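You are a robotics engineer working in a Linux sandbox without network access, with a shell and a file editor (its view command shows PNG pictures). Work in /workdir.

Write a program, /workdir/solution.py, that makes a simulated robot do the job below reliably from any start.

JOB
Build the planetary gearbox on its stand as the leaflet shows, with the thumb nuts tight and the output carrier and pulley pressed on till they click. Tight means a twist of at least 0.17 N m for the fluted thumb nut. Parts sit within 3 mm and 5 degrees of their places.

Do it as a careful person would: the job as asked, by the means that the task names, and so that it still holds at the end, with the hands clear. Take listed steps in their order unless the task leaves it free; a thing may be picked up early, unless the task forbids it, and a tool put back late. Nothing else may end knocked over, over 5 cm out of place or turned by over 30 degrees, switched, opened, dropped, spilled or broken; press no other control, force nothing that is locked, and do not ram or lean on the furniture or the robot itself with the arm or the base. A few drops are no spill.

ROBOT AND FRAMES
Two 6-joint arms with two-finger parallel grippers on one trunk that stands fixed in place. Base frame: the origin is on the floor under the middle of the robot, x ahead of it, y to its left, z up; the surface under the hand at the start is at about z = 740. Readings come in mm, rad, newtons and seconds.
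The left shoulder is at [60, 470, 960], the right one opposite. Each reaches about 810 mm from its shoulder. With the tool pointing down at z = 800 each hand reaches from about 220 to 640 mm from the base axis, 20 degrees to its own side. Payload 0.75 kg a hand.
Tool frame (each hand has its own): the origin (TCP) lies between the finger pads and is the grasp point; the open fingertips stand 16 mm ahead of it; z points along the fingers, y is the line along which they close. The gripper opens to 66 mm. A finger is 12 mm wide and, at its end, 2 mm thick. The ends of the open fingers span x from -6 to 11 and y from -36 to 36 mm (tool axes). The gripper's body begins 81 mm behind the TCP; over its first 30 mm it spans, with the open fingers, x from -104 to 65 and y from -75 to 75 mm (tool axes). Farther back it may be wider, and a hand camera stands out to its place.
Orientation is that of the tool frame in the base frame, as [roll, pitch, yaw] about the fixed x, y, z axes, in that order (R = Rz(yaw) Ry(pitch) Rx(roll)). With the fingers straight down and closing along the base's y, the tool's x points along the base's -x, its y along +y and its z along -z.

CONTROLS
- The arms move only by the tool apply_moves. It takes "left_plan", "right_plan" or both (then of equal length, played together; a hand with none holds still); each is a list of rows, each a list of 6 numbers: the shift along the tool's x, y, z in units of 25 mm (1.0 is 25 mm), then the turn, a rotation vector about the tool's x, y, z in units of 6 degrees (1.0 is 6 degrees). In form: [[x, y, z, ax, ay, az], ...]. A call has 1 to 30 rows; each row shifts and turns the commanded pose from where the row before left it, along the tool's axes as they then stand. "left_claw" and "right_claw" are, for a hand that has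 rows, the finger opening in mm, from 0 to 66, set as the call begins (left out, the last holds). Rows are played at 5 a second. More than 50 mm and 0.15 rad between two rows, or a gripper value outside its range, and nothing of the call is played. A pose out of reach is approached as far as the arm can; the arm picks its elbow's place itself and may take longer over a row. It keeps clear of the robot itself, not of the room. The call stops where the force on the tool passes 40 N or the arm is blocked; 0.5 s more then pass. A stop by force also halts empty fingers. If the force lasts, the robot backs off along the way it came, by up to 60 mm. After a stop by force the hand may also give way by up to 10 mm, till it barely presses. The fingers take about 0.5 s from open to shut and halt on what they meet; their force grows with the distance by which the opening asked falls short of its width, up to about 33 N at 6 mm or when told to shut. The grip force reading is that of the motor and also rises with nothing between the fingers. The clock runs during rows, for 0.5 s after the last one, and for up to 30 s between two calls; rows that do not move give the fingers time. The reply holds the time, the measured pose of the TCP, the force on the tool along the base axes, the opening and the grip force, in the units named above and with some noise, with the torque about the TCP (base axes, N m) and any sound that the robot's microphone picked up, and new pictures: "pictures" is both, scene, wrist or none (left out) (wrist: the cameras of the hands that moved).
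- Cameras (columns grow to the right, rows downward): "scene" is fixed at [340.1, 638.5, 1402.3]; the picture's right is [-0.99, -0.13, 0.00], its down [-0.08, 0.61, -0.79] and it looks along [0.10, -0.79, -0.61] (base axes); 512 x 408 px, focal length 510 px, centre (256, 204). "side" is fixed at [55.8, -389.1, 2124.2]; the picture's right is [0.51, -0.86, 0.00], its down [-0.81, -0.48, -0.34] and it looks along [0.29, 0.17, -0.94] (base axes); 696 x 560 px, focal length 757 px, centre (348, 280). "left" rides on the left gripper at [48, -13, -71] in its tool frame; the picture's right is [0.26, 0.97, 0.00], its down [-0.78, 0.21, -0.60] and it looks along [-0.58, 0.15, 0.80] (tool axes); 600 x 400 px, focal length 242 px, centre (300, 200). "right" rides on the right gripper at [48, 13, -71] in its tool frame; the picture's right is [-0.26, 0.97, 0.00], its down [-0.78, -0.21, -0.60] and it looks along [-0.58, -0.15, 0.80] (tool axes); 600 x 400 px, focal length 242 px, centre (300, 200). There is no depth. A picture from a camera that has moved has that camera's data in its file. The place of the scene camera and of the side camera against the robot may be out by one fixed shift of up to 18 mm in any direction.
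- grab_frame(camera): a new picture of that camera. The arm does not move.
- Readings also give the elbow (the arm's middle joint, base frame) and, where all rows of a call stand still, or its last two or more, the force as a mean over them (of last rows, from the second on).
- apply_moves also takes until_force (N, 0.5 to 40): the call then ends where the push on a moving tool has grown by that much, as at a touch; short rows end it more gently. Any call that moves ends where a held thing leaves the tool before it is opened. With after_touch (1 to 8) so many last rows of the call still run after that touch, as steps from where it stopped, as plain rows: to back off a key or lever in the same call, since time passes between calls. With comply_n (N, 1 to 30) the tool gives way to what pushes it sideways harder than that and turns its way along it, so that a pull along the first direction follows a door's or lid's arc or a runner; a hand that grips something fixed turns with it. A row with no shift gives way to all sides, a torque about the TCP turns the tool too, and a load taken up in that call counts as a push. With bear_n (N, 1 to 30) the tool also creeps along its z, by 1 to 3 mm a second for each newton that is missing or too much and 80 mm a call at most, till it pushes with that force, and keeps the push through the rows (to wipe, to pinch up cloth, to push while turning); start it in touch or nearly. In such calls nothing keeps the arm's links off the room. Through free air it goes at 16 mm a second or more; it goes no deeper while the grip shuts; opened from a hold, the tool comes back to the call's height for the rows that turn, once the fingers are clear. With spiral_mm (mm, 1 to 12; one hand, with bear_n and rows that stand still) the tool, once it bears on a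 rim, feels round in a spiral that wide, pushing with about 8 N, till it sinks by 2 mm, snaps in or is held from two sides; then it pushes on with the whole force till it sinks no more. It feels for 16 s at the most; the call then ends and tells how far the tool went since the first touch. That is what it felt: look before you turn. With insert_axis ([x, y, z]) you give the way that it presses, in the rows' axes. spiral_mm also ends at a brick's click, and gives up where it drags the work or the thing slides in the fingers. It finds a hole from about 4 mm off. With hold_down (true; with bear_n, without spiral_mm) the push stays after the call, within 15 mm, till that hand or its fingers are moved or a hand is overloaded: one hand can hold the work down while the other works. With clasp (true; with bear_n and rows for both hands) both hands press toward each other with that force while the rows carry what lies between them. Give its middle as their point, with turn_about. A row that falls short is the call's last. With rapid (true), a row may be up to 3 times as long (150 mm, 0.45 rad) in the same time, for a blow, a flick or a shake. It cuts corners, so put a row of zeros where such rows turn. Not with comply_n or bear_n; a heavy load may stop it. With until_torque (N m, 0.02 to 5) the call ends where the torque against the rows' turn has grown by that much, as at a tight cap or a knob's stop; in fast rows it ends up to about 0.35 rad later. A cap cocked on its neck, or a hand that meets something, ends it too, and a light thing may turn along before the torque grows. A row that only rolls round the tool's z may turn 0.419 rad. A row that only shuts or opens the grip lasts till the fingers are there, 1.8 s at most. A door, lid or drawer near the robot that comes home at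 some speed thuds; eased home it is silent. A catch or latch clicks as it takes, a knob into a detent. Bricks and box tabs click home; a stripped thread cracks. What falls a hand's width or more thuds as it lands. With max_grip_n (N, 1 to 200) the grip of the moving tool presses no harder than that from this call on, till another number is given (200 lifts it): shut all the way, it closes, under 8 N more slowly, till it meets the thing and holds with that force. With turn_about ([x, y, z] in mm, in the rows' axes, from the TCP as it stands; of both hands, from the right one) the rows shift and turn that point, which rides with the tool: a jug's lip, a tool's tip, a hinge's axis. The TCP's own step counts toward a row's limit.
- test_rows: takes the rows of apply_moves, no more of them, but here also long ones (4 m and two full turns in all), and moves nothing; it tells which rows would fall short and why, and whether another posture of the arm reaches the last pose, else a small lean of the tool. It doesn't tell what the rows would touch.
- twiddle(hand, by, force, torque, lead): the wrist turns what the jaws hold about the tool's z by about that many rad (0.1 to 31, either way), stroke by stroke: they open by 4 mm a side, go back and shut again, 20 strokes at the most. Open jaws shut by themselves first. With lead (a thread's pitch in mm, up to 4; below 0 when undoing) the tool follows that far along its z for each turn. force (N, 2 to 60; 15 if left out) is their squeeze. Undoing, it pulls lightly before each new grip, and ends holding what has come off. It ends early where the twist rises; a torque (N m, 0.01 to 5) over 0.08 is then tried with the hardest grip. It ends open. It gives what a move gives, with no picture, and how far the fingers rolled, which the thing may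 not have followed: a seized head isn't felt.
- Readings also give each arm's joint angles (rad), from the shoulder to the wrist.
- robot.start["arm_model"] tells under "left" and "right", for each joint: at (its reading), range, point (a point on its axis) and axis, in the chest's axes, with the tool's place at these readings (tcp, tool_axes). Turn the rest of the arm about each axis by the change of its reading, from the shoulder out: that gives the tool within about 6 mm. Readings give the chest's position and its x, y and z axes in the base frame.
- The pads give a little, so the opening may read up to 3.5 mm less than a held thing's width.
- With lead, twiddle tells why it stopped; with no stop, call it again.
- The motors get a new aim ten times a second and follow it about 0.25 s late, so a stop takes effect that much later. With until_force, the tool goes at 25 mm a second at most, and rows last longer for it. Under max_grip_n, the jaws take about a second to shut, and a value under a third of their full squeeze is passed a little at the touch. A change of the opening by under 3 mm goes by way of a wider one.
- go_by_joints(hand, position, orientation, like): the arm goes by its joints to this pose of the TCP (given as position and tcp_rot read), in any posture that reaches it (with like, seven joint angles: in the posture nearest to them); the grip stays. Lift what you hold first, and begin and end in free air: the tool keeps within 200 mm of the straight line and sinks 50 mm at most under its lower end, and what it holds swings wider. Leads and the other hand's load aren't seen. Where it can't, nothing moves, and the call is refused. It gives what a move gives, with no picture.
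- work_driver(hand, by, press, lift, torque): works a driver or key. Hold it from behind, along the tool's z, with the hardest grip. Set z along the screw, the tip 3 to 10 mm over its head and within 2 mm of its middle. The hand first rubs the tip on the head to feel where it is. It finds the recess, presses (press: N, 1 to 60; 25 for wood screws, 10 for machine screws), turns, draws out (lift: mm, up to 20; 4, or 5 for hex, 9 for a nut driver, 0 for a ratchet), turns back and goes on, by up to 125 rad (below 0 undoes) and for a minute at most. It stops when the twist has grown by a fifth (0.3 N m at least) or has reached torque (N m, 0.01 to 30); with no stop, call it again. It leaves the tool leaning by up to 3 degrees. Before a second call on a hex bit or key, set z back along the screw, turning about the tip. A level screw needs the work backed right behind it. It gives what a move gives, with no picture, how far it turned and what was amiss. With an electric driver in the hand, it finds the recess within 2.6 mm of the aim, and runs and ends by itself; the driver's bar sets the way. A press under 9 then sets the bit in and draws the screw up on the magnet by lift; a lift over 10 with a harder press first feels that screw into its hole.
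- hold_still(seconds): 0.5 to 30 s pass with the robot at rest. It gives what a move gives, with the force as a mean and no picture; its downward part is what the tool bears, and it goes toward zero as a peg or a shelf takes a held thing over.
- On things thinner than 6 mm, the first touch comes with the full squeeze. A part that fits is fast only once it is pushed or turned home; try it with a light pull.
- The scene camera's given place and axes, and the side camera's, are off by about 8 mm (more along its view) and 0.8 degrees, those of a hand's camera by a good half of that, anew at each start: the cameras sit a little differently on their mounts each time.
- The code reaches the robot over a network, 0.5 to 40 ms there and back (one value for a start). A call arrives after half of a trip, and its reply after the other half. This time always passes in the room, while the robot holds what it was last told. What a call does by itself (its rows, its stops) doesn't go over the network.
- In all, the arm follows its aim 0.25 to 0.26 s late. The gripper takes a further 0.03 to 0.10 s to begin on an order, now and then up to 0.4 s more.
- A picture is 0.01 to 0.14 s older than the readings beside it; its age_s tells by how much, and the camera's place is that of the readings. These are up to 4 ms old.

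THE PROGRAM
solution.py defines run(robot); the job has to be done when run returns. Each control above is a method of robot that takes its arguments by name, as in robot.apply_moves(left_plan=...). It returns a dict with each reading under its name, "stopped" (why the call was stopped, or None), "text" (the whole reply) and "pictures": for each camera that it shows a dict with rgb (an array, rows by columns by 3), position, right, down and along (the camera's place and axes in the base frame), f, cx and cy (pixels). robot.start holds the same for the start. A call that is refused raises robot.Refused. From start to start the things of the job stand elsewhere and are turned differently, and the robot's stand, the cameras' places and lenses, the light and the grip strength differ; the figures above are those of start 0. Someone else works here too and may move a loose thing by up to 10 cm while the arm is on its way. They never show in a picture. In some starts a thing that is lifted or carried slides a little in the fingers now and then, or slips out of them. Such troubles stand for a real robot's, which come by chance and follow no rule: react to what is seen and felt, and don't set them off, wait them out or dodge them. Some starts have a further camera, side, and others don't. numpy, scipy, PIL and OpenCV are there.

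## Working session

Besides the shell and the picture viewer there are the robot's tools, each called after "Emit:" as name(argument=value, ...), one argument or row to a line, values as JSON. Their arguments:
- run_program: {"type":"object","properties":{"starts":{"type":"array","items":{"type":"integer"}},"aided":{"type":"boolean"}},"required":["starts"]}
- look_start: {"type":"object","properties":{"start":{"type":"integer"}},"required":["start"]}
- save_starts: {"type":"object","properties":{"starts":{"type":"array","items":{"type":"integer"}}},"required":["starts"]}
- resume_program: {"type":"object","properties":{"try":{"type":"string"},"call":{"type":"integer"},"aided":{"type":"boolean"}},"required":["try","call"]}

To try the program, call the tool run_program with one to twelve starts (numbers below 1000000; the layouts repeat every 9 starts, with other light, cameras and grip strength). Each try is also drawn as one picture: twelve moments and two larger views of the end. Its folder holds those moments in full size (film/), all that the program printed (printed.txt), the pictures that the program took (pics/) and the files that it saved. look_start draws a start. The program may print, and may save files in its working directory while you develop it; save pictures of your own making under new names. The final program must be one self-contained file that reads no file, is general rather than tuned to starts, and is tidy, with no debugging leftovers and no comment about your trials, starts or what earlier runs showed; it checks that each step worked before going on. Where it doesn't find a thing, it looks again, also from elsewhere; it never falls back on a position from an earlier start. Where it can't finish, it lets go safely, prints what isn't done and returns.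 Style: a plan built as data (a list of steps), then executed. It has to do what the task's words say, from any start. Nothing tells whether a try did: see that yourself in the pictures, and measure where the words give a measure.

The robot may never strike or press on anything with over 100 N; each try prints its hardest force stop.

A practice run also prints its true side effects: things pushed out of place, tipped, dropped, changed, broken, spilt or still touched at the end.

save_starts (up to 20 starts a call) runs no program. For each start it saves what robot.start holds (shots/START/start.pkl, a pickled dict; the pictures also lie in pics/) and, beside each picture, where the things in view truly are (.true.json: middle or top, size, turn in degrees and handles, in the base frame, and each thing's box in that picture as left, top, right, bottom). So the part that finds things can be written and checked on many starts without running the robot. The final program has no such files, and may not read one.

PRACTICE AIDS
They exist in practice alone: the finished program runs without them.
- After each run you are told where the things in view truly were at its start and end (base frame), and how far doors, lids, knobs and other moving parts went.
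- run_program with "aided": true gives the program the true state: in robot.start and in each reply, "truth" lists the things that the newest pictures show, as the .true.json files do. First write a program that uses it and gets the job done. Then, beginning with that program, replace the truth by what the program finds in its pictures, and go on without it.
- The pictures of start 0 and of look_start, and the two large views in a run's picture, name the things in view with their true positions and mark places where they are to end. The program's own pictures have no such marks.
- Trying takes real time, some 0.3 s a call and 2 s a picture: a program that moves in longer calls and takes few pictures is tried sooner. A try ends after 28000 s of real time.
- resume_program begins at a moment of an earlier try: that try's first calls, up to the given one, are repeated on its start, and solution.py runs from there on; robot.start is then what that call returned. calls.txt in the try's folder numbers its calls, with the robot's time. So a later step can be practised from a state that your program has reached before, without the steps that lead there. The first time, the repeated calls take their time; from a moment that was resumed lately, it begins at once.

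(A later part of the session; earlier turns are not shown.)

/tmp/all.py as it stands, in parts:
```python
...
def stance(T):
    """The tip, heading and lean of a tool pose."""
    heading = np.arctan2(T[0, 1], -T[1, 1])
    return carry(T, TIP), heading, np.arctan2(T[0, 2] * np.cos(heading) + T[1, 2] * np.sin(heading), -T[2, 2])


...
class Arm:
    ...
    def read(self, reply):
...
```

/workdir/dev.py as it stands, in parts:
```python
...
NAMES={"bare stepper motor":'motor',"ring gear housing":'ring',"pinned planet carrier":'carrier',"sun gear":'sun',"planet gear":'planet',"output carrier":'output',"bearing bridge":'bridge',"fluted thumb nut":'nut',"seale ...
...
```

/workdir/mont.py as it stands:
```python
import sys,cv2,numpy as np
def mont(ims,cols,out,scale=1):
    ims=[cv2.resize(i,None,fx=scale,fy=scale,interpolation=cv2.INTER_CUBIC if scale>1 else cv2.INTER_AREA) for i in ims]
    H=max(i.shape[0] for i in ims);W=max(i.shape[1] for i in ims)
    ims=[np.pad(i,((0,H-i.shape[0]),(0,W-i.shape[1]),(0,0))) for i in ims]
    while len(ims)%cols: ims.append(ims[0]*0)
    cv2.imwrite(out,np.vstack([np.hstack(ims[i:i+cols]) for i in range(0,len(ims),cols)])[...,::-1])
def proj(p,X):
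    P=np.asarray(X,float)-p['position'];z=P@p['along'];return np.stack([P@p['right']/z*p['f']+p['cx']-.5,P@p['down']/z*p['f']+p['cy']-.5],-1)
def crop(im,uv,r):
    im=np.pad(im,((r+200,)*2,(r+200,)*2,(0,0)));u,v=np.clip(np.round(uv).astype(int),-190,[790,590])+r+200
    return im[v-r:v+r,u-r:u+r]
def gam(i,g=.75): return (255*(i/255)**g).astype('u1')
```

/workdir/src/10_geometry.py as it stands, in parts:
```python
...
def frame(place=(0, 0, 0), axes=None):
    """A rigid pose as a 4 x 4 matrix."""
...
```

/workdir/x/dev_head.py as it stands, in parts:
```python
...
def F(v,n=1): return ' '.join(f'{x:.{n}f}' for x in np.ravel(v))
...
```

```bash
cd /workdir; for d in runs/034*; do echo "== $d"; grep -E "MISHAP|LOST|STOP|TIGHT|Error|Unfinished|POOR|PLACED.*False" $d/notes.txt | cut -c1-130; grep MARK $d/notes.txt | tail -1; done
```

```text
== runs/034_start18
[704] TIGHT 0.32 -0.07
[722] STOP right None ["right hand out of reach, approached as far as the arm can: row 14 (row 14: the arm can't take that pose fr
[895] TIGHT 0.36 0.06
[902] MISHAP it was not where it had been seen
[942] STOP right None ["right hand out of reach, approached as far as the arm can: row 11 (row 11: the arm can't take that pose fr
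[1071] TIGHT 0.28 0.30
[1125] STOP right None ['right hand out of reach, approached as far as the arm can: row 16 (row 16: joint 6 at its end (1 is at th
[1221] MARK inspect
== runs/034_start19
[276] MISHAP it was not where it had been seen
[346] MISHAP it can't be brought to its place as it is held
[346] MISHAP it can't be brought to its place as it is held
[917] TIGHT 0.28 0.32
[959] STOP right None ["right hand out of reach, approached as far as the arm can: row 13 (row 13: the arm can't take that pose fr
[981] MISHAP it has come off its stud
[998] STOP right None ["right hand out of reach, approached as far as the arm can: row 12 (row 12: the arm can't take that pose fr
[1045] MISHAP it has come off its stud
[1320] TIGHT 0.30 -0.26
[1323] STOP left None ["left hand out of reach, approached as far as the arm can: row 11 (row 11: the arm can't take that pose fro
[1367] MISHAP it was not where it had been seen
[1386] MISHAP it was not where it had been seen
[1401] STOP right None ["right hand out of reach, approached as far as the arm can: row 10 (row 10: the arm can't take that pose f
[1406] MISHAP it was not where it had been seen
[1422] MISHAP it was not where it had been seen
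[1437] MISHAP it was not where it had been seen
[1452] MISHAP it was not where it had been seen
[1467] MISHAP it was not where it had been seen
[1482] MISHAP it was not where it had been seen
[1482] Unfinished the nut could not be fitted (it was not where it had been seen)
[1482] MARK nut2_mishap7
== runs/034_start20
[27] POOR -0.3 14.2 10.1
[78] STOP right stopped in row 8 (right hand): the held thing left the tool; the commanded pose is now the measured one [] 0.59 0.
[78] MISHAP it is not in the fingers
[88] POOR 2.7 12.2 10.5
[90] MISHAP it was not where it had been seen
[93] POOR 2.7 12.2 10.5
[95] MISHAP it was not where it had been seen
[100] MISHAP it was not where it had been seen
[105] MISHAP it was not where it had been seen
[110] MISHAP it was not where it had been seen
[115] MISHAP it was not where it had been seen
[120] MISHAP it was not where it had been seen
[120] Unfinished the motor could not be fitted (it was not where it had been seen)
[120] MARK motor0_mishap7
== runs/034_start21
[88] POOR -inf 12.2 11.1
[242] MISHAP it would not go in
[302] MISHAP it would not go in
[576] MISHAP it would not go in
[655] MISHAP it would not go in
[761] STOP right None ["right hand out of reach, approached as far as the arm can: row 10 (row 10: the arm can't take that pose fr
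[873] STOP right stopped in row 9 (right hand): the held thing left the tool; the commanded pose is now the measured one [] 0.71 0
[874] MISHAP it is not in the fingers
[880] PLACED nut False off 0.0 -0.0 6.2 | 0.0 0.0 -0.0 truth [640.0, -130.0, 748.0] yaw 53.0 tilt 0
[885] MISHAP it was not where it had been seen
[890] MISHAP it was not where it had been seen
[895] MISHAP it was not where it had been seen
[900] MISHAP it was not where it had been seen
[905] MISHAP it was not where it had been seen
[910] MISHAP it was not where it had been seen
[915] MISHAP it was not where it had been seen
[915] Unfinished the nut could not be fitted (it was not where it had been seen)
[915] MARK nut0_mishap7
== runs/034_start22
[303] POOR 3.6 8.7 7.8
[860] TIGHT 0.31 0.07
[878] STOP right None ['right hand out of reach, approached as far as the arm can: row 12 (row 12: joint 4 at its end (1 is at the
[879] STOP right None ['right hand out of reach, approached as far as the arm can: row 1 (row 1: joint 4 at its end (1 is at the s
[1115] TIGHT 0.27 -0.27
[1310] TIGHT 0.27 0.11
[1317] MISHAP it was not where it had been seen
[1369] MISHAP it did not stay where it was put
[1373] STOP right None ["right hand out of reach, approached as far as the arm can: row 12 (row 12: the arm can't take that pose f
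[1431] MISHAP it did not stay where it was put
[1479] POOR -inf -inf 10.6
[1479] MISHAP no hand can take it where it lies
[1567] MARK inspect
== runs/034_start23
[56] MISHAP it is not in the fingers
[57] STOP right stopped in row 2 (right hand): the held thing left the tool; the commanded pose is now the measured one [] 0.59 0.
[63] POOR 3.4 12.4 11.5
[64] STOP right None ["right hand out of reach, approached as far as the arm can: row 12 (row 12: the arm can't take that pose fro
[78] STOP left None ["left hand out of reach, approached as far as the arm can: row 14 (row 14: the arm can't take that pose from 
[526] POOR 4.2 14.1 9.9
[1060] TIGHT 0.28 -0.14
[1077] STOP right None ['right hand out of reach, approached as far as the arm can: row 10 (row 10: joint 4 at its end (1 is at th
[1078] STOP right None ['right hand out of reach, approached as far as the arm can: row 1 (row 1: joint 4 at its end (1 is at the 
[1363] TIGHT 0.30 -0.10
[1366] STOP left None ['left hand out of reach, approached as far as the arm can: row 11 (row 11: joint 4 at its end (1 is at the 
[1567] TIGHT 0.28 -0.06
[1571] STOP right None ["right hand out of reach, approached as far as the arm can: row 5 (row 5: the arm can't take that pose fro
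[1572] STOP right None ["right hand out of reach, approached as far as the arm can: row 2 (row 2: the arm can't take that pose fro
[1577] MISHAP it was not where it had been seen
[1720] MARK inspect
== runs/034_start24
[60] STOP right stopped in row 7 (right hand): the held thing left the tool; the commanded pose is now the measured one [] 0.92 0.
[61] MISHAP it is not in the fingers
[67] POOR 2.4 12.1 11.5
[84] MISHAP it is not in the fingers
[84] LOST at 689.5 137.0 768.4
[88] POOR 3.7 12.0 11.5
[349] MISHAP it would not go in
[428] MISHAP it would not go in
[572] MISHAP it would not go in
[573] MISHAP it can't be brought to its place as it is held
[733] MISHAP it would not go in
[734] MISHAP it can't be brought to its place as it is held
[735] Unfinished there is no room to set the planet down
[734] MARK planet0_mishap5
== runs/034_start25
[81] POOR -0.0 12.1 11.5
[87] MISHAP it was not where it had been seen
[91] POOR 3.7 13.9 11.5
[109] STOP left stopped in row 1 (left hand): the held thing left the tool; the commanded pose is now the measured one [] -0.31 0.
[113] MISHAP it is not in the fingers
[113] LOST at 641.8 179.2 746.5
[240] STOP right stopped in row 3 (right hand): the held thing left the tool; the commanded pose is now the measured one [] 0.98 0
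[241] MISHAP it is not in the fingers
[542] STOP right stopped in row 4 (right hand): the held thing left the tool; the commanded pose is now the measured one [] 0.05 0
[543] MISHAP it is not in the fingers
[549] PLACED nut False off 0.0 0.0 6.2 | 0.0 0.0 -0.0 truth [747.0, -304.0, 752.0] yaw -48.0 tilt 90
[1094] STOP right stopped in row 4 (right hand): the held thing left the tool; the commanded pose is now the measured one [] 0.53 
[1095] STOP right None ['right hand out of reach, approached as far as the arm can: row 5 (row 5: joint 2 at its end (1 is at the 
[1245] TIGHT 0.29 -0.48
[1264] STOP right None ["right hand out of reach, approached as far as the arm can: row 13 (row 13: the arm can't take that pose f
[1265] STOP right None ["right hand out of reach, approached as far as the arm can: row 1 (row 1: the arm can't take that pose fro
[1491] TIGHT 0.28 -0.38
[1541] MISHAP it was not where it had been seen
[1552] STOP right None ["right hand out of reach, approached as far as the arm can: row 11 (row 11: the arm can't take that pose f
[1557] MISHAP it was not where it had been seen
[1603] STOP right None ["right hand out of reach, approached as far as the arm can: row 14 (row 14: the arm can't take that pose f
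[1621] STOP left None ['left hand out of reach, approached as far as the arm can: row 13 (row 13: joint 4 at its end (1 is at the 
[1644] Unfinished the nut was not found
[1557] MARK nut2_mishap1
== runs/034_start26
[14] STOP right None ["right hand out of reach, approached as far as the arm can: row 13 (row 13: the arm can't take that pose fro
[875] TIGHT 0.29 -0.47
[878] STOP right None ['right hand out of reach, approached as far as the arm can: row 16 (row 16: joint 4 at its end (1 is at the
[879] STOP right None ['right hand out of reach, approached as far as the arm can: row 2 (row 2: joint 4 at its end (1 is at the s
[880] STOP right None ["right hand out of reach, approached as far as the arm can: row 2 (row 2: the arm can't take that pose from
[881] MISHAP it was not where it had been seen
[904] STOP right None ["right hand out of reach, approached as far as the arm can: row 12 (row 12: the arm can't take that pose fr
[1158] TIGHT 0.31 -0.36
[1367] TIGHT 0.35 0.03
[1370] STOP right None ["right hand out of reach, approached as far as the arm can: row 20 (row 20: the arm can't take that pose f
[1513] STOP right None ["right hand out of reach, approached as far as the arm can: row 11 (row 11: the arm can't take that pose f
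[1515] MARK inspect
```

```bash
cd /workdir && cat > v/nt.sh <<'EOF'
#!/bin/bash
# nt.sh run a b : notes between two calls
awk -v a=$2 -v b=$3 '{n=substr($1,2)+0; if(n>=a&&n<=b)print}' $(ls -d /workdir/runs/${1}* | tail -1)/notes.txt | grep -Ev "${X:-zzzz}" | cut -c1-${W:-190}
EOF
chmod +x v/nt.sh; X="look " v/nt.sh 034_start20 45 96; echo; X="look " v/nt.sh 034_start23 28 80; echo; X="look " v/nt.sh 034_start24 28 90
```

```text
[57] near motor True off -118.7 131.6 -5.7 | 0.1 -0.4 104.7
[60] PLACED motor True off -118.6 130.8 -5.6 | -0.7 -0.1 104.9 truth [466.0, 91.0, 771.0] yaw -75.0 tilt 0
[60] PICK motor right 74.8 45.8 21.8 10.1
[72]  held off -122.1 128.4 13.6 | 0.6 1.2 105.5 F 3.7 4.5 -5.5 push -4.2 gap 4.4 truth [463.0, 88.0, 790.0] yaw -75.0 tilt 1
[73] MARK motor0_picked
[73] TURN 9.5 59.3 46.1
[75]  held off 2.0 -2.3 105.0 | -0.8 0.4 0.0 F 5.0 2.9 -4.1 push -3.7 gap 4.4 truth [588.0, -42.0, 881.0] yaw -90.0 tilt 1
[75] TURN 10.5 59.4 46.2
[77]  held off -0.1 0.6 84.2 | 0.0 -0.2 0.1 F 0.8 0.3 -1.6 push -1.6 gap 4.4 truth [585.0, -39.0, 860.0] yaw -90.0 tilt 1
[78] STOP right stopped in row 8 (right hand): the held thing left the tool; the commanded pose is now the measured one [] 0.59 0.86 1.18 0.75 0.47 2.10
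[78] MISHAP it is not in the fingers
[78] MARK motor0_mishap0
[82] shifted? 0.29 3.35 0.55 2.1 -8.2 -0.4 0.1 -1.8 8.3
[82] near motor True off 7.9 2.3 -0.5 | 2.5 0.1 8.1
[85] PLACED motor True off 7.9 2.3 -0.5 | 2.5 0.1 8.1 truth [561.0, -44.0, 781.0] yaw -82.0 tilt 62
[88] POOR 2.7 12.2 10.5
[88] PICK motor right 53.0 43.8 21.8 12.2
[90] MISHAP it was not where it had been seen
[90] MARK motor0_mishap1
[93] POOR 2.7 12.2 10.5
[93] PICK motor right 53.0 43.8 21.8 12.2
[95] MISHAP it was not where it had been seen
[95] MARK motor0_mishap2

[39] found bearing 664.0 -308.8 740.0 -21.9 0.5
[39] MARK survey
[39] PICK motor right 77.0 46.1 21.8 10.3
[50]  held off -144.4 57.7 17.0 | -0.3 0.6 17.2 F 1.9 1.8 -5.1 push -4.5 gap 4.6 truth [442.0, 20.0, 794.0] yaw -73.0 tilt 0
[51] MARK motor0_picked
[51] TURN 10.6 60.1 46.0
[53]  held off 0.5 -5.5 113.0 | -0.8 0.2 -0.1 F -4.6 -2.8 -2.8 push -3.2 gap 4.6 truth [586.0, -45.0, 889.0] yaw -90.0 tilt 0
[53] TURN 10.6 60.1 46.0
[55] shifted? 0.70 4.44 0.75 -1.0 -1.2 -3.9 -0.4 0.9 1.1
[55]  held off -4.0 4.4 73.5 | -0.0 0.9 1.5 F -0.2 -0.2 -1.4 push -1.6 gap 4.6 truth [582.0, -35.0, 848.0] yaw -89.0 tilt 0
[56] MISHAP it is not in the fingers
[56] MARK motor0_mishap0
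[57] STOP right stopped in row 2 (right hand): the held thing left the tool; the commanded pose is now the measured one [] 0.59 0.91 1.14 0.76 0.47 2.11
[60] near motor True off -0.3 -0.3 0.8 | -0.3 0.2 0.9
[63] PLACED motor True off 0.0 -0.2 0.3 | 0.2 -0.1 -0.1 truth [585.0, -40.0, 777.0] yaw -90.0 tilt 0
[63] MARK motor0_fit
[63] POOR 3.4 12.4 11.5
[63] PICK ring left -18.5 38.0 26.4 12.4
[64] STOP right None ["right hand out of reach, approached as far as the arm can: row 12 (row 12: the arm can't take that pose from this posture; short by 8.0 mm and 0.017 rad)"] 0.58 0.04 2
[75]  held off 57.0 174.6 -19.9 | 2.0 -0.2 107.9 F 2.1 -1.8 -2.6 push -1.9 gap 8.4 truth [652.0, 132.0, 775.0] yaw -102.0 tilt 2
[76] PUT DOWN 10.1 640.0 150.0 75.0 49
[78] STOP left None ["left hand out of reach, approached as far as the arm can: row 14 (row 14: the arm can't take that pose from this posture; short by 5.0 mm and 0.035 rad)"] -0.57 0.77 1.

[45] found nut 674.8 -366.7 740.0 5.7 0.74
[45] MARK survey
[45] PICK motor right 33.2 46.0 21.8 9.8
[58]  held off -123.4 62.6 16.5 | 0.3 -0.0 63.7 F 2.2 3.5 -5.7 push -4.7 gap 4.6 truth [461.0, 21.0, 793.0] yaw -116.0 tilt 1
[59] MARK motor0_picked
[59] TURN 9.6 59.2 45.3
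[60] HEARD thud
[60] STOP right stopped in row 7 (right hand): the held thing left the tool; the commanded pose is now the measured one [] 0.92 0.63 1.31 1.73 -0.30 1.45
[61] MISHAP it is not in the fingers
[61] MARK motor0_mishap0
[65] shifted? 0.57 1.14 0.66 -1.4 -0.2 -0.8 -4.5 1.9 0.6
[65] near motor True off 0.7 -0.4 -0.5 | 0.0 0.3 0.7
[67] PLACED motor True off 0.7 -0.4 -0.5 | 0.0 0.3 0.7 truth [466.0, 22.0, 771.0] yaw -115.0 tilt 0
[67] MARK motor0_fit
[67] POOR 2.4 12.1 11.5
[67] PICK ring left -13.1 42.1 26.4 12.1
[84] MISHAP it is not in the fingers
[84] MARK ring0_mishap0
[84] LOST at 689.5 137.0 768.4
[84] forget ring 689.5 137.0 768.4
[88] found ring 690.4 137.2 740.0 -6.8 0.69
[88] POOR 3.7 12.0 11.5
[88] PICK ring left -11.8 42.0 26.4 12.0
```

```bash
cd /workdir && cat v/tr.py v/pics.py; X="look " v/nt.sh 034_start25 80 125; echo;  v/nt.sh 034_start25 236 250
```

```text
import sys
exec(open('dev.py').read())
run,kind,a,b=sys.argv[1],sys.argv[2],int(sys.argv[3]),int(sys.argv[4])
d=sorted(glob.glob(f'runs/{run}*'))[-1];L=pickle.load(open(f'{d}/log.pkl','rb'))
off=int(sys.argv[5]) if len(sys.argv)>5 else 0
for n in range(a,b+1):
    k,kw,o=L[n-1-off]
    h='left' if 'left_plan' in kw else 'right'
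    t=[(t['centre'],t['yaw'],t.get('tilt')) for t in o.get('truth',[]) if NAMES.get(t['name'])==kind]
    T=frame(o[h+'_position'],Rotation.from_euler('xyz',o[h+'_tcp_rot']).as_matrix())
    tip,hd,ln=stance(T)
    print(n,h[0],len(kw.get(h+'_plan',[])),kw.get(h+'_claw'),'pic' if 'pictures' in kw else '',F(tip),F(deg([hd,ln])),'gap',o[h+'_finger_gap'],'F',F(o.get(h+'_mean force',o[h+'_contact_force'])),t,o.get('heard') or '')
import sys
exec(open('dev.py').read())
def picfiles(d,off=0):
    L=pickle.load(open(f'{d}/log.pkl','rb'))
    fs=sorted((f for f in glob.glob(d+'/pics/*.png') if not os.path.basename(f).startswith('000_')),key=lambda f:int(os.path.basename(f).split('_')[0]))
    ns=[n+1+off for n,(k,kw,o) in enumerate(L) if 'pictures' in kw]
    return dict(zip(ns,fs)),L
def view_at(job,P,L,n):
    k,kw,o=L[n-1];h='left' if 'left_plan' in kw else 'right';a=job.arms[h=='right']
    o['pictures'][h]['rgb']=np.ascontiguousarray(cv2.imread(P[n])[...,::-1]);a.read(o);return View(a)
if __name__=='__main__':
    ims=[]
    for a in sys.argv[1:]:
        run,ns=a.split(':');d=sorted(glob.glob(f'runs/{run}*'))[-1];P,L=picfiles(d,int(os.environ.get('OFF',0)))
        for n in ns.split(','):
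            n=min(P,key=lambda m:abs(m-int(n)));im=gam(cv2.imread(P[n])[...,::-1]).copy();cv2.putText(im,f'{run} {n}',(5,20),0,.6,(255,0,255),2);ims.append(im)
    mont(ims,int(os.environ.get('C',3)),'v/a.png',float(os.environ.get('S',.85)))
[81] PLACED motor True off 0.5 0.3 0.6 | 0.1 -0.3 -0.1 truth [585.0, -40.0, 777.0] yaw -90.0 tilt 0
[81] MARK motor0_fit
[81] POOR -0.0 12.1 11.5
[81] PICK ring left -15.1 38.1 26.4 12.1
[87] forget ring 653.0 93.1 740.0
[87] MISHAP it was not where it had been seen
[87] MARK ring0_mishap0
[91] found ring 641.2 178.4 740.0 6.6 0.67
[91] POOR 3.7 13.9 11.5
[91] PICK ring left -43.4 42.0 26.4 13.9
[107]  held off 51.8 215.5 -17.6 | -0.1 0.2 8.3 F 4.4 -1.4 -2.7 push -1.4 gap 8.6 truth [645.0, 176.0, 777.0] yaw -82.0 tilt 0
[108] PUT DOWN 9.1 640.0 180.0 75.0 47
[109] STOP left stopped in row 1 (left hand): the held thing left the tool; the commanded pose is now the measured one [] -0.31 0.71 1.13 2.63 -0.66 0.76
[113] MISHAP it is not in the fingers
[113] MARK ring0_mishap1
[113] LOST at 641.8 179.2 746.5
[113] forget ring 641.8 179.2 746.5
[117] found ring 679.6 218.7 740.0 2.8 0.67
[117] PICK ring left -7.2 50.0 26.4 4.6

[238] look right sta:0.71/0.9 rin:0.60/0.6 mot:0.58/0.5 sun*:0.70/0.6 pla:0.76/1.1 pla:0.73/1.2 pla:0.73/1.1 jit -0.0 -0.1 -0.3
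[238]  held off -144.0 -96.2 -21.5 | 0.3 -0.2 -6.5 F 1.6 2.1 -2.5 push -1.6 gap 13.4 truth [441.0, -135.0, 782.0] yaw -93.0 tilt 1
[239] HEARD thud
[239] MARK sun0_picked
[239] TURN 8.6 3.4 46.0
[240] STOP right stopped in row 3 (right hand): the held thing left the tool; the commanded pose is now the measured one [] 0.98 0.39 1.75 2.13 -0.81 1.66
[241] MISHAP it is not in the fingers
[241] MARK sun0_mishap0
[245] shifted? 0.46 2.95 0.52 0.8 -6.2 -1.8 6.5 4.7 -3.9
[245] look right sta:0.75/0.7 rin:0.73/1.0 car:0.74/0.6 bri:0.69/0.8 out:0.71/0.2 pla:0.68/0.9 sun:0.45/3.2 bea:0.60/0.5 jit 0.1 0.2 0.1
[245] near sun True off 1.9 -1.4 0.6 | 0.0 0.5 0.1
[247] look right sta:0.72/1.3 rin:0.72/0.5 car:0.74/0.8 bri:0.70/0.9 out:0.72/0.3 sun:0.46/2.0 bea:0.63/0.8 jit 0.2 0.2 0.2
[247] PLACED sun True off 1.7 -1.5 2.3 | -0.2 0.6 -0.1 truth [475.0, -158.0, 749.0] yaw -143.0 tilt 180
[247] MARK sun0_fit
[247] PICK planet right 80.3 38.0 31.6 8.1
[249] look right sta:0.70/0.8 rin:0.71/1.3 car:0.75/1.0 sun:0.46/3.1 pla:0.69/0.7 pla:0.66/1.4 pla:0.69/1.0 jit -0.1 0.1 -0.0
```

```bash
cd /workdir && cat > v/drops.py <<'EOF'
import sys
from dev import *
for d in sorted(glob.glob(f'runs/{sys.argv[1]}*')):
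    L=pickle.load(open(f'{d}/log.pkl','rb'));held={'left':0,'right':0};notes=open(d+'/notes.txt').read().split('\n')
    picks=[(int(l.split()[0][1:-1]),l.split()[2]) for l in notes if ' PICK ' in l]
    for n,(k,kw,o) in enumerate(L,1):
        h='left' if 'left_plan' in kw else 'right';g=o[h+'_finger_gap']
        if h+'_claw' in kw: held[h]=(kw[h+'_claw']==0 and g>1.5);t0=o['clock']
        elif held[h] and (g<1.5 or 'left the tool' in (o['stopped'] or '')):
            held[h]=0;kind=[p for m,p in picks if m<=n][-1]
            tip=stance(frame(o[h+'_position'],Rotation.from_euler('xyz',o[h+'_tcp_rot']).as_matrix()))[0]
            after=[[(t['centre'],t['yaw'],t.get('tilt')) for t in oo.get('truth',[]) if NAMES.get(t['name'])==kind] for _,_,oo in L[n-1:n+12]]
            after=[a for a in after if a]
            print(d[5:],n,kind,'tip',F(tip,0),'grip',L[n-2][2][h+'_gripper_force'],'->',after[-1] if after else None)
EOF
./py v/drops.py 034; grep -h "shifted?" runs/034*/notes.txt | awk '$5>1.2*$3 || $4>3' | wc -l
```

```text
034_start20 78 motor tip 586 -41 828 grip 32.9 -> [([561.0, -44.0, 781.0], -82.0, 62)]
034_start21 873 nut tip 531 -38 914 grip 32.4 -> [([640.0, -130.0, 748.0], 53.0, 0), ([723.0, -403.0, 748.0], -67.0, 0), ([533.0, -435.0, 748.0], -119.0, 0)]
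034_start23 56 motor tip 586 -35 809 grip 32.8 -> [([585.0, -40.0, 777.0], -90.0, 0)]
034_start24 60 motor tip 531 43 972 grip 26.1 -> [([466.0, 22.0, 771.0], -115.0, 0)]
034_start24 84 ring tip 700 190 777 grip 26.4 -> [([690.0, 140.0, 751.0], -96.0, 0)]
034_start25 108 ring tip 672 205 908 grip 30.3 -> [([684.0, 216.0, 751.0], -87.0, 0)]
034_start25 239 sun tip 441 -136 900 grip 29.7 -> [([475.0, -158.0, 749.0], -143.0, 180)]
034_start25 542 nut tip 672 -322 900 grip 0.1 -> [([737.0, -401.0, 748.0], -117.0, 0), ([747.0, -304.0, 752.0], -48.0, 90), ([560.0, -394.0, 748.0], -100.0, 0)]
21
```

```bash
cd /workdir && grep -E "found stand|PLACED|MISHAP|SQUARE|TURN" runs/034_start21/notes.txt | cut -c1-150 | head -60; ./py v/pics.py 034_start21:20,200,236,570,860,880
```

```text
[5] found stand 582.3 -14.3 740.0 -177.1 0.6
[60] TURN 11.1 60.2 46.3
[62] TURN 12.1 60.2 46.2
[88] PLACED motor True off 0.3 0.7 0.1 | 0.6 -0.0 -0.2 truth [585.0, -40.0, 777.0] yaw -90.0 tilt 0
[119] PLACED ring True off 83.1 162.1 -44.2 | 0.3 -0.2 -151.2 truth [675.0, 125.0, 751.0] yaw -61.0 tilt 0
[134] TURN 6.0 -5.3 49.6
[136] TURN 6.9 -5.3 49.5
[171] PLACED ring True off 0.1 -0.4 0.1 | -0.1 -0.2 0.4 truth [589.0, -34.0, 795.0] yaw -30.0 tilt 0
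[184] TURN 11.1 -55.5 45.7
[186] TURN 12.1 -55.4 45.8
[242] MISHAP it would not go in
[243] TURN 12.1 -55.4 45.6
[245] TURN 12.1 -55.4 45.8
[302] MISHAP it would not go in
[319] PLACED carrier True off -119.1 29.2 -49.8 | -0.2 -0.7 -46.1 truth [466.0, -9.0, 755.0] yaw -46.0 tilt 0
[340] TURN 12.1 -31.1 46.2
[342] TURN 12.1 -31.0 46.3
[361] SQUARE -0.0
[368] PLACED carrier True off 0.4 -0.4 0.2 | -0.4 -0.3 0.1 truth [586.0, -40.0, 805.0] yaw 0.0 tilt 0
[387] TURN 7.6 4.4 46.4
[389] TURN 8.6 4.4 46.6
[410] PLACED sun True off -0.5 -1.0 -0.2 | -0.2 0.0 0.5 truth [585.0, -41.0, 804.0] yaw -151.0 tilt 0
[430] TURN 7.5 2.0 42.0
[432] TURN 8.5 2.1 42.0
[456] PLACED planet True off -0.0 -0.3 0.2 | -0.6 -0.3 2.7 truth [562.0, -41.0, 804.0] yaw -14.0 tilt 0
[471] TURN 7.8 49.1 42.1
[473] TURN 8.8 48.9 42.1
[497] PLACED planet True off -0.0 -0.2 0.0 | 0.1 -0.3 1.4 truth [587.0, -64.0, 804.0] yaw 74.0 tilt 0
[511] TURN 7.7 -57.1 45.5
[513] TURN 8.8 -56.9 45.7
[576] MISHAP it would not go in
[577] TURN 8.8 -58.4 50.2
[579] TURN 8.8 -58.6 49.9
[655] MISHAP it would not go in
[671] PLACED planet True off -4.2 67.9 -54.0 | 0.0 0.2 -150.6 truth [578.0, 51.0, 749.0] yaw 60.0 tilt 0
[685] TURN 7.8 -28.8 45.8
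[687] TURN 8.8 -28.7 45.6
[714] PLACED planet True off -0.3 0.2 0.3 | -0.4 -0.0 -2.1 truth [582.0, -16.0, 804.0] yaw 31.0 tilt 0
[729] TURN 7.6 23.4 42.1
[731] TURN 8.6 23.5 42.3
[760] PLACED planet True off -0.0 -0.0 0.1 | -0.2 -0.6 -0.1 truth [609.0, -37.0, 804.0] yaw 63.0 tilt 0
[781] TURN 11.1 57.3 37.9
[783] TURN 12.1 57.2 37.9
[799] SQUARE -6.6
[802] SQUARE -0.2
[809] PLACED output True off -0.0 0.2 0.4 | 0.2 -0.2 -0.1 truth [585.0, -40.0, 839.0] yaw -90.0 tilt 0
[823] TURN 11.1 15.4 50.0
[825] TURN 12.1 15.4 50.0
[856] PLACED bridge True off 0.5 0.3 0.2 | -0.1 0.1 -0.1 truth [592.0, -50.0, 823.0] yaw -150.0 tilt 0
[872] TURN 11.2 54.6 33.7
[874] MISHAP it is not in the fingers
[880] PLACED nut False off 0.0 -0.0 6.2 | 0.0 0.0 -0.0 truth [640.0, -130.0, 748.0] yaw 53.0 tilt 0
[885] MISHAP it was not where it had been seen
[890] MISHAP it was not where it had been seen
[895] MISHAP it was not where it had been seen
[900] MISHAP it was not where it had been seen
[905] MISHAP it was not where it had been seen
[910] MISHAP it was not where it had been seen
[915] MISHAP it was not where it had been seen
```

View /workdir/v/a.png

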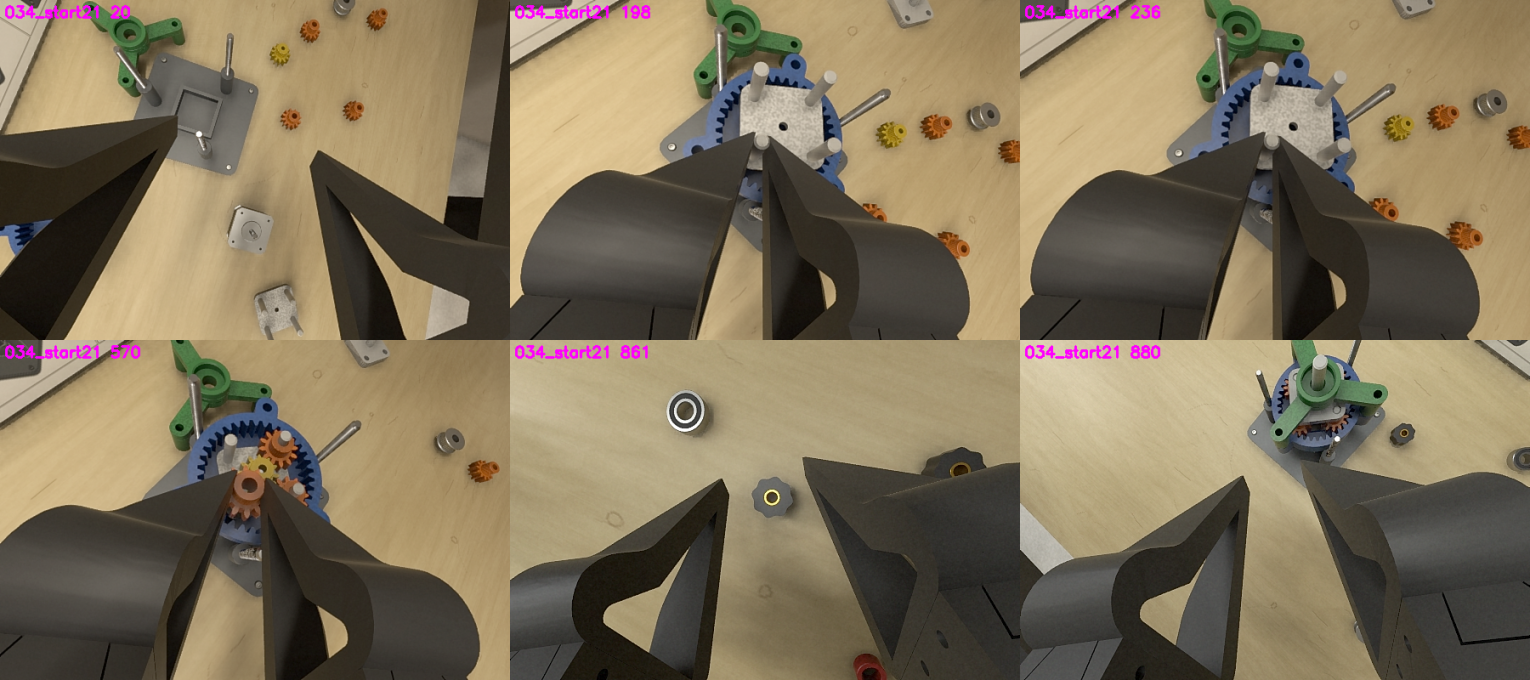

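```bash
cd /workdir && X="look " v/nt.sh 034_start19 940 1050; ./py v/tr.py 034_start19 nut 960 981 | cut -c1-175; X="look |stuck" W=150 v/nt.sh 034_start22 1335 1500
```

```text
[941]  held off -1.7 -4.2 55.4 | -0.7 -0.6 1.1 F 2.7 2.4 -0.9 push -0.5 gap 22.5 truth [559.0, -1.0, 895.0] yaw -29.0 tilt 1
[941] TURN 12.1 54.8 37.7
[943]  held off 1.2 0.2 40.9 | 1.1 -0.8 0.1 F 0.5 0.5 0.9 push 0.9 gap 22.5 truth [561.0, 3.0, 881.0] yaw -30.0 tilt 1
[945]  held off 1.4 -1.9 14.1 | -0.4 0.1 0.0 F -2.5 -2.8 0.6 push -0.0 gap 22.5 truth [561.0, 1.0, 854.0] yaw -30.0 tilt 1
[947]  held off -0.1 0.1 13.4 | 0.0 0.4 -0.2 F 0.1 -0.4 0.9 push 0.8 gap 22.5 truth [560.0, 3.0, 853.0] yaw -30.0 tilt 1
[955] near nut True off -0.2 0.1 6.2 | -0.3 0.1 -0.1
[958] PLACED nut True off -0.2 0.1 5.4 | -0.2 -0.0 -0.0 truth [560.0, 3.0, 845.0] yaw -30.0 tilt 0
[958] MARK nut1_fit
[958] SWING left 50.0 -47.1 -95.1
[959] STOP right None ["right hand out of reach, approached as far as the arm can: row 13 (row 13: the arm can't take that pose from this posture; short by 18.0 mm and 0.052 rad)"] 0.69 0.05
[981] MISHAP it has come off its stud
[981] MARK nut1_off0
[983] forget nut 555.0 6.7 837.5
[983] PICK nut right 38.4 42.0 40.0 14.0
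[996]  held off 69.6 -450.8 -63.3 | 2.0 0.2 12.3 F 3.0 -0.2 -2.6 push -1.5 gap 23.0 truth [627.0, -448.0, 777.0] yaw -123.0 tilt 2
[997] MARK nut1_picked
[997] TURN 12.1 25.7 41.2
[998] STOP right None ["right hand out of reach, approached as far as the arm can: row 12 (row 12: the arm can't take that pose from this posture; short by 23.0 mm and 0.035 rad)"] 0.33 0.61
[1000] shifted? 0.67 6.31 0.76 0.4 0.0 2.2 1.0 -2.2 -7.5
[1000]  held off 1.8 1.6 70.3 | 1.0 -2.9 -7.1 F -3.7 -4.0 -0.2 push -0.4 gap 22.8 truth [562.0, 5.0, 909.0] yaw -142.0 tilt 2
[1000] TURN 11.6 33.2 38.8
[1002]  held off 4.0 -2.2 24.1 | 0.0 0.1 -0.6 F -0.2 -0.3 0.9 push 0.7 gap 22.8 truth [564.0, 1.0, 863.0] yaw -136.0 tilt 1
[1004]  held off 0.5 -0.6 14.9 | -0.7 -0.4 0.2 F 0.8 0.3 1.5 push 1.4 gap 22.8 truth [561.0, 3.0, 854.0] yaw -135.0 tilt 1
[1009]  held off 0.5 0.2 13.9 | 0.1 0.1 -0.3 F -3.6 -3.8 -0.2 push -0.8 gap 22.8 truth [561.0, 4.0, 853.0] yaw -135.0 tilt 1
[1019] near nut True off -0.4 -0.1 5.8 | -0.4 0.1 -0.3
[1022] PLACED nut True off -0.4 0.0 5.5 | -0.3 -0.1 -0.3 truth [560.0, 3.0, 845.0] yaw -135.0 tilt 0
[1022] SWING left 50.0 -47.1 -95.1
[1045] MISHAP it has come off its stud
[1045] MARK nut1_off1
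[1047] forget nut 554.9 6.8 837.6
[1050] found nut 410.5 45.3 740.0 14.5 0.76
[1050] PICK nut left -95.5 38.0 40.0 14.1
960 l 24 36.0  543.0 1.6 906.8 -73.5 49.4 gap 36.4 F -3.8 2.6 0.0 [([560.0, 3.0, 845.0], -30.0, 0), ([628.0, -449.0, 748.0], -123.0, 0), ([635.0, -40.0, 839.0], -113.0, 0)] 
961 l 2 None pic 542.9 1.7 906.0 -73.6 49.3 gap 36.4 F -3.8 2.3 0.2 [([560.0, 3.0, 845.0], -30.0, 0), ([628.0, -449.0, 748.0], -123.0, 0), ([635.0, -40.0, 839.0], -113.0, 0)] 
962 l 5 None  544.3 2.1 862.9 -73.5 49.0 gap 36.4 F -1.1 0.6 1.1 [([560.0, 3.0, 845.0], -30.0, 0), ([628.0, -449.0, 748.0], -123.0, 0), ([635.0, -40.0, 839.0], -113.0, 0)] 
963 l 2 None pic 544.2 1.8 862.5 -73.6 49.1 gap 36.4 F -0.9 0.9 1.0 [([560.0, 3.0, 845.0], -30.0, 0), ([628.0, -449.0, 748.0], -123.0, 0), ([635.0, -40.0, 839.0], -113.0, 0)] 
964 l 3 None  545.8 1.1 844.0 -73.5 49.3 gap 36.4 F 0.7 -0.1 0.1 [([560.0, 3.0, 845.0], -30.0, 0), ([628.0, -449.0, 748.0], -123.0, 0), ([635.0, -40.0, 839.0], -113.0, 0)] 
965 l 2 None pic 545.8 1.1 843.5 -73.4 49.3 gap 36.4 F 0.7 -0.2 1.1 [([560.0, 3.0, 845.0], -30.0, 0), ([628.0, -449.0, 748.0], -123.0, 0), ([635.0, -40.0, 839.0], -113.0, 0)] 
966 l 2 None  544.0 1.2 839.0 -73.7 49.2 gap 36.4 F -0.4 0.2 1.1 [([560.0, 3.0, 845.0], -30.0, 0), ([628.0, -449.0, 748.0], -123.0, 0), ([635.0, -40.0, 839.0], -113.0, 0)] 
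967 l 4 30.0  542.8 0.1 835.8 -61.4 48.4 gap 30.4 F 2.9 -3.5 -1.0 [([560.0, 3.0, 845.0], -30.0, 0), ([628.0, -449.0, 748.0], -123.0, 0), ([635.0, -40.0, 839.0], -113.0, 0)] 
968 l 2 None  543.5 -0.1 837.9 -61.8 48.7 gap 30.4 F 3.6 -2.2 -1.9 [([560.0, 3.0, 845.0], -30.0, 0), ([628.0, -449.0, 748.0], -123.0, 0), ([635.0, -40.0, 839.0], -113.0, 0)] 
969 l 6 20.0  544.2 4.1 840.3 -85.0 49.1 gap 22.9 F -2.9 3.6 1.0 [([560.0, 3.0, 846.0], -49.0, 0), ([628.0, -449.0, 748.0], -123.0, 0), ([635.0, -40.0, 839.0], -113.0, 0)] 
970 l 6 30.0  543.0 -0.3 837.5 -61.7 48.6 gap 29.9 F 4.3 -3.4 -1.2 [([560.0, 3.0, 845.0], -49.0, 0), ([628.0, -449.0, 748.0], -123.0, 0), ([635.0, -40.0, 839.0], -113.0, 0)] 
971 l 2 None  543.4 0.2 837.9 -61.4 48.7 gap 29.9 F 3.3 -3.1 -1.7 [([560.0, 3.0, 845.0], -49.0, 0), ([628.0, -449.0, 748.0], -123.0, 0), ([635.0, -40.0, 839.0], -113.0, 0)] 
972 l 6 20.0  543.2 1.3 843.1 -85.5 49.3 gap 23.0 F -3.8 1.9 1.7 [([558.0, 1.0, 849.0], -72.0, 1), ([628.0, -449.0, 748.0], -123.0, 0), ([635.0, -40.0, 839.0], -113.0, 0)] 
973 l 6 30.0  543.8 0.1 838.4 -61.6 48.8 gap 30.0 F 3.1 -2.8 -2.2 [([566.0, -254.0, 752.0], -68.0, 90), ([628.0, -449.0, 748.0], -123.0, 0), ([635.0, -40.0, 839.0], -113.0, 0)
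974 l 6 20.0  543.9 3.1 840.0 -85.2 49.1 gap 20.0 F -3.4 3.1 1.0 [([597.0, -333.0, 752.0], -68.0, 90), ([628.0, -449.0, 748.0], -123.0, 0), ([635.0, -40.0, 839.0], -113.0, 0)]
975 l 6 30.0  543.7 -0.5 838.9 -61.8 48.8 gap 30.0 F 3.9 -2.6 -1.9 [([597.0, -333.0, 752.0], -68.0, 90), ([628.0, -449.0, 748.0], -123.0, 0), ([635.0, -40.0, 839.0], -113.0, 0
976 l 6 20.0  544.6 3.3 840.0 -84.9 49.2 gap 20.0 F -4.8 1.5 -0.3 [([597.0, -333.0, 752.0], -68.0, 90), ([628.0, -449.0, 748.0], -123.0, 0), ([635.0, -40.0, 839.0], -113.0, 0)
977 l 6 30.0  543.8 0.2 837.7 -61.6 48.7 gap 30.0 F 3.6 -2.2 -1.5 [([597.0, -333.0, 752.0], -68.0, 90), ([628.0, -449.0, 748.0], -123.0, 0), ([635.0, -40.0, 839.0], -113.0, 0)
978 l 6 20.0  544.3 3.6 840.6 -85.1 49.2 gap 20.0 F -5.3 2.3 0.7 [([597.0, -333.0, 752.0], -68.0, 90), ([628.0, -449.0, 748.0], -123.0, 0), ([635.0, -40.0, 839.0], -113.0, 0)]
979 l 3 30.0  544.3 3.5 840.8 -85.2 49.2 gap 30.0 F -0.1 -0.1 -0.1 [([597.0, -333.0, 752.0], -68.0, 90), ([628.0, -449.0, 748.0], -123.0, 0), ([635.0, -40.0, 839.0], -113.0, 0
980 l 2 None pic 544.3 3.6 840.8 -85.2 49.2 gap 30.0 F -0.2 0.0 0.1 [([597.0, -333.0, 752.0], -68.0, 90), ([628.0, -449.0, 748.0], -123.0, 0), ([635.0, -40.0, 839.0], -113.0, 
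981 l 2 None pic 544.3 3.6 840.8 -85.2 49.2 gap 30.0 F -0.4 0.0 -0.1 [([597.0, -333.0, 752.0], -68.0, 90), ([628.0, -449.0, 748.0], -123.0, 0), ([635.0, -40.0, 839.0], -113.0,
[1335] MARK bearing0_picked
[1335] TURN 11.1 54.7 38.0
[1337]  held off -0.0 1.4 62.5 | -0.4 -0.4 0.6 F -4.4 -3.2 -0.3 push -0.6 gap 24.8 truth [585.0, -38.0, 902.0] yaw -66.0 tilt 0
[1337] TURN 12.1 54.6 38.0
[1339]  held off 1.6 -1.9 41.9 | 0.1 -0.3 -0.3 F 0.8 0.2 0.9 push 0.8 gap 24.8 truth [587.0, -42.0, 881.0] yaw -67.0 tilt 1
[1341]  held off 0.4 -0.8 34.8 | 0.0 0.0 0.0 F -0.8 -0.3 0.7 push 0.6 gap 24.8 truth [586.0, -41.0, 874.0] yaw -66.0 tilt 1
[1347]  held off -0.4 0.1 31.5 | -0.4 0.7 0.3 F -4.3 -2.9 0.2 push -0.3 gap 24.8 truth [585.0, -40.0, 871.0] yaw -66.0 tilt 1
[1359] off -0.4 -0.5 4.5 | -0.2 -0.1 0.3 F -3.9 -2.3 3.2 push 2.7 gap 24.8 
[1360] off -0.4 -0.4 4.0 | -0.1 0.3 0.1 F -7.3 -5.7 4.8 push 3.5 gap 24.8 
[1366] near bearing True off -0.5 0.2 1.1 | 0.5 -0.3 -0.0
[1369] PLACED bearing True off -0.4 -0.3 3.9 | 1.3 -0.6 0.1 truth [585.0, -40.0, 843.0] yaw -67.0 tilt 5
[1369] MISHAP it did not stay where it was put
[1369] MARK bearing0_mishap1
[1372] PICK bearing right -0.4 43.0 42.5 13.7
[1373] STOP right None ["right hand out of reach, approached as far as the arm can: row 12 (row 12: the arm can't take that pose from this posture; sh
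[1391]  held off -1.0 -0.7 30.6 | 2.6 -1.3 10.2 F 0.5 0.6 -2.2 push -2.0 gap 25.0 truth [584.0, -41.0, 870.0] yaw -67.0 tilt 5
[1392] MARK bearing0_picked
[1392] TURN 11.2 54.0 42.2
[1394]  held off 3.0 1.6 66.3 | 0.9 -0.6 -0.1 F 3.8 3.0 -1.7 push -1.3 gap 25.0 truth [588.0, -39.0, 906.0] yaw -12.0 tilt 2
[1394] TURN 12.2 54.0 41.5
[1396]  held off 0.7 0.1 45.3 | 0.5 0.2 -0.0 F -0.2 0.0 0.8 push 0.6 gap 25.0 truth [586.0, -40.0, 885.0] yaw -12.0 tilt 2
[1398]  held off -0.4 1.0 34.6 | -0.2 -0.4 0.5 F 0.1 -0.2 1.0 push 0.8 gap 25.0 truth [585.0, -39.0, 874.0] yaw -11.0 tilt 1
[1401]  held off -0.5 0.2 30.5 | 0.1 0.1 -0.1 F -2.6 -1.7 0.2 push -0.1 gap 25.0 truth [585.0, -40.0, 870.0] yaw -12.0 tilt 1
[1413] off 0.4 -0.1 5.2 | 0.0 0.1 0.0 F -3.4 -3.1 4.3 push 3.5 gap 25.0 
[1416]  held off 0.2 0.2 5.1 | 0.2 -0.5 0.1 F -7.9 -6.1 5.0 push 3.5 gap 25.0 truth [585.0, -40.0, 844.0] yaw -12.0 tilt 2
[1423] off -0.5 -0.2 3.9 | -0.3 0.1 0.4 F -3.8 -2.2 3.3 push 2.7 gap 25.0 
[1428] near bearing True off -0.4 0.1 1.0 | 0.7 -0.5 0.0
[1431] PLACED bearing True off -0.4 -0.4 3.1 | 1.7 -0.8 0.1 truth [585.0, -41.0, 843.0] yaw -12.0 tilt 7
[1431] MISHAP it did not stay where it was put
[1431] MARK bearing0_mishap2
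[1434] PICK bearing right 49.6 40.6 42.5 12.8
[1445]  held off -1.3 -1.1 29.1 | 6.9 -5.6 65.2 F 0.0 0.4 -2.2 push -2.0 gap 24.8 truth [584.0, -42.0, 868.0] yaw -12.0 tilt 8
[1446] MARK bearing0_picked
[1446] TURN 11.1 54.3 34.0
[1448]  held off 2.1 1.6 68.5 | 0.6 -0.8 0.3 F -4.8 -3.7 -0.5 push -0.7 gap 24.8 truth [587.0, -39.0, 908.0] yaw -7.0 tilt 3
[1448] TURN 12.0 54.0 33.6
[1450]  held off 0.6 0.8 43.6 | 0.3 -0.5 -0.0 F 0.6 0.2 1.4 push 1.2 gap 24.8 truth [586.0, -40.0, 883.0] yaw -7.0 tilt 2
[1452]  held off -0.8 0.8 31.6 | -0.0 0.1 0.4 F -1.1 -1.0 0.4 push 0.3 gap 24.8 truth [584.0, -40.0, 871.0] yaw -7.0 tilt 2
[1456]  held off 0.4 -0.3 31.5 | 0.2 0.3 -0.3 F -1.7 -1.3 0.0 push -0.2 gap 24.8 truth [585.0, -41.0, 871.0] yaw -8.0 tilt 2
[1471] off -0.4 -0.0 3.1 | -0.2 0.1 -0.0 F -4.8 -4.8 4.0 push 2.8 gap 24.8 
[1476] near bearing True off -0.3 -0.3 -0.3 | -0.0 -0.0 0.0
[1479] PLACED bearing True off -0.3 -0.3 0.2 | 0.1 -0.1 0.0 truth [585.0, -40.0, 839.0] yaw -8.0 tilt 0
[1479] MARK bearing0_fit
[1479] POOR -inf -inf 10.6
[1479] MISHAP no hand can take it where it lies
[1479] MARK collar0_mishap0
[1479] forget collar 588.4 -419.4 740.0
[1484] found collar 588.4 -419.4 740.0 -6.5 0.78
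[1484] PICK collar right 33.5 38.0 33.8 10.9
[1497]  held off 1.5 -377.0 -72.8 | 0.8 0.1 -6.3 F 3.0 -0.2 -2.3 push -1.3 gap 15.8 truth [589.0, -417.0, 775.0] yaw -75.0 tilt 0
[1498] MARK collar0_picked
[1498] TURN 7.8 54.5 37.8
[1500]  held off 0.9 5.0 62.5 | -0.4 -0.1 0.1 F -4.3 -3.0 -0.3 push -0.5 gap 15.8 truth [586.0, -35.0, 910.0] yaw -54.0 tilt 1
[1500] TURN 8.8 54.6 38.6
```

```bash
cd /workdir && grep -h "STOP" runs/034*/notes.txt | grep -v "left the tool" | sed -E 's/.*STOP (left|right) None .*\(row [0-9]+: /\1 /; s/\(1 is at the shoulder\)//' | cut -c1-150
```

```text
right the arm can't take that pose from this posture; short by 5.0 mm and 0.017 rad)"] 0.39 0.69 1.07 1.00 0.05 2.25
right the arm can't take that pose from this posture; short by 5.0 mm and 0.052 rad)"] 0.70 0.33 1.67 1.82 -0.02 1.29
right joint 6 at its end ; short by 22.0 mm and 0.105 rad)'] 0.50 0.42 1.52 0.90 0.03 2.85
right the arm can't take that pose from this posture; short by 18.0 mm and 0.052 rad)"] 0.69 0.05 1.99 1.95 0.04 1.35
right the arm can't take that pose from this posture; short by 23.0 mm and 0.035 rad)"] 0.33 0.61 1.28 1.97 0.01 0.96
left the arm can't take that pose from this posture; short by 5.0 mm and 0.017 rad)"] -0.71 0.16 1.91 2.10 -0.04 0.92
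right the arm can't take that pose from this posture; short by 13.0 mm and 0.052 rad)"] 0.22 0.07 2.11 0.97 -0.03 2.12
right the arm can't take that pose from this posture; short by 7.0 mm and 0.035 rad)"] 0.56 0.57 1.36 1.79 -0.01 0.96
right joint 4 at its end ; short by 27.0 mm and 0.052 rad)'] 0.28 0.39 1.64 2.61 0.02 0.38
right joint 4 at its end ; short by 7.0 mm and 0.035 rad)'] 0.30 0.41 1.62 2.67 -0.00 0.39
right the arm can't take that pose from this posture; short by 7.0 mm and 0.07 rad)"] 0.68 0.65 1.24 1.71 0.02 1.60
right the arm can't take that pose from this posture; short by 8.0 mm and 0.017 rad)"] 0.58 0.04 2.06 1.71 0.02 1.61
left the arm can't take that pose from this posture; short by 5.0 mm and 0.035 rad)"] -0.57 0.77 1.01 1.36 0.01 1.87
right joint 4 at its end ; short by 19.0 mm and 0.035 rad)'] 0.33 0.40 1.62 2.62 0.04 0.37
right joint 4 at its end ; short by 3.0 mm and 0.017 rad)'] 0.35 0.42 1.58 2.70 0.01 0.36
left joint 4 at its end ; short by 9.0 mm and 0.035 rad)'] -0.76 0.20 1.85 2.13 -0.02 0.87
right the arm can't take that pose from this posture; short by 22.0 mm and 0.105 rad)"] 0.36 0.69 1.14 1.57 0.01 1.35
right the arm can't take that pose from this posture; short by 5.0 mm and 0.052 rad)"] 0.36 0.69 1.14 1.56 0.01 1.38
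right joint 2 at its end ; short by 4.0 mm and 0.052 rad)'] 0.49 1.22 0.44 0.73 0.93 2.14
right the arm can't take that pose from this posture; short by 16.0 mm and 0.035 rad)"] 0.43 0.83 0.97 1.93 0.03 1.12
right the arm can't take that pose from this posture; short by 6.0 mm and 0.035 rad)"] 0.45 0.82 0.97 1.99 0.01 1.10
right the arm can't take that pose from this posture; short by 16.0 mm and 0.07 rad)"] 0.18 0.38 1.64 1.19 -0.02 2.10
right the arm can't take that pose from this posture; short by 9.0 mm and 0.035 rad)"] 0.41 -0.15 2.30 1.33 -0.01 1.80
left joint 4 at its end ; short by 11.0 mm and 0.052 rad)'] -0.72 0.10 2.00 2.18 0.01 0.93
right the arm can't take that pose from this posture; short by 6.0 mm and 0.017 rad)"] 0.60 -0.09 2.23 1.58 0.02 1.57
right joint 4 at its end ; short by 18.0 mm and 0.087 rad)'] 0.40 0.75 1.05 2.11 0.01 1.05
right joint 4 at its end ; short by 5.0 mm and 0.052 rad)'] 0.39 0.74 1.06 2.14 -0.00 1.06
right the arm can't take that pose from this posture; short by 24.0 mm and 0.105 rad)"] 0.39 0.74 1.06 2.15 -0.00 1.05
right the arm can't take that pose from this posture; short by 19.0 mm and 0.035 rad)"] 0.30 0.39 1.61 1.98 0.01 0.92
right the arm can't take that pose from this posture; short by 11.0 mm and 0.052 rad)"] 0.37 0.65 1.20 1.65 0.02 1.22
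right the arm can't take that pose from this posture; short by 5.0 mm and 0.07 rad)"] 0.71 0.50 1.42 1.15 0.01 2.15
```

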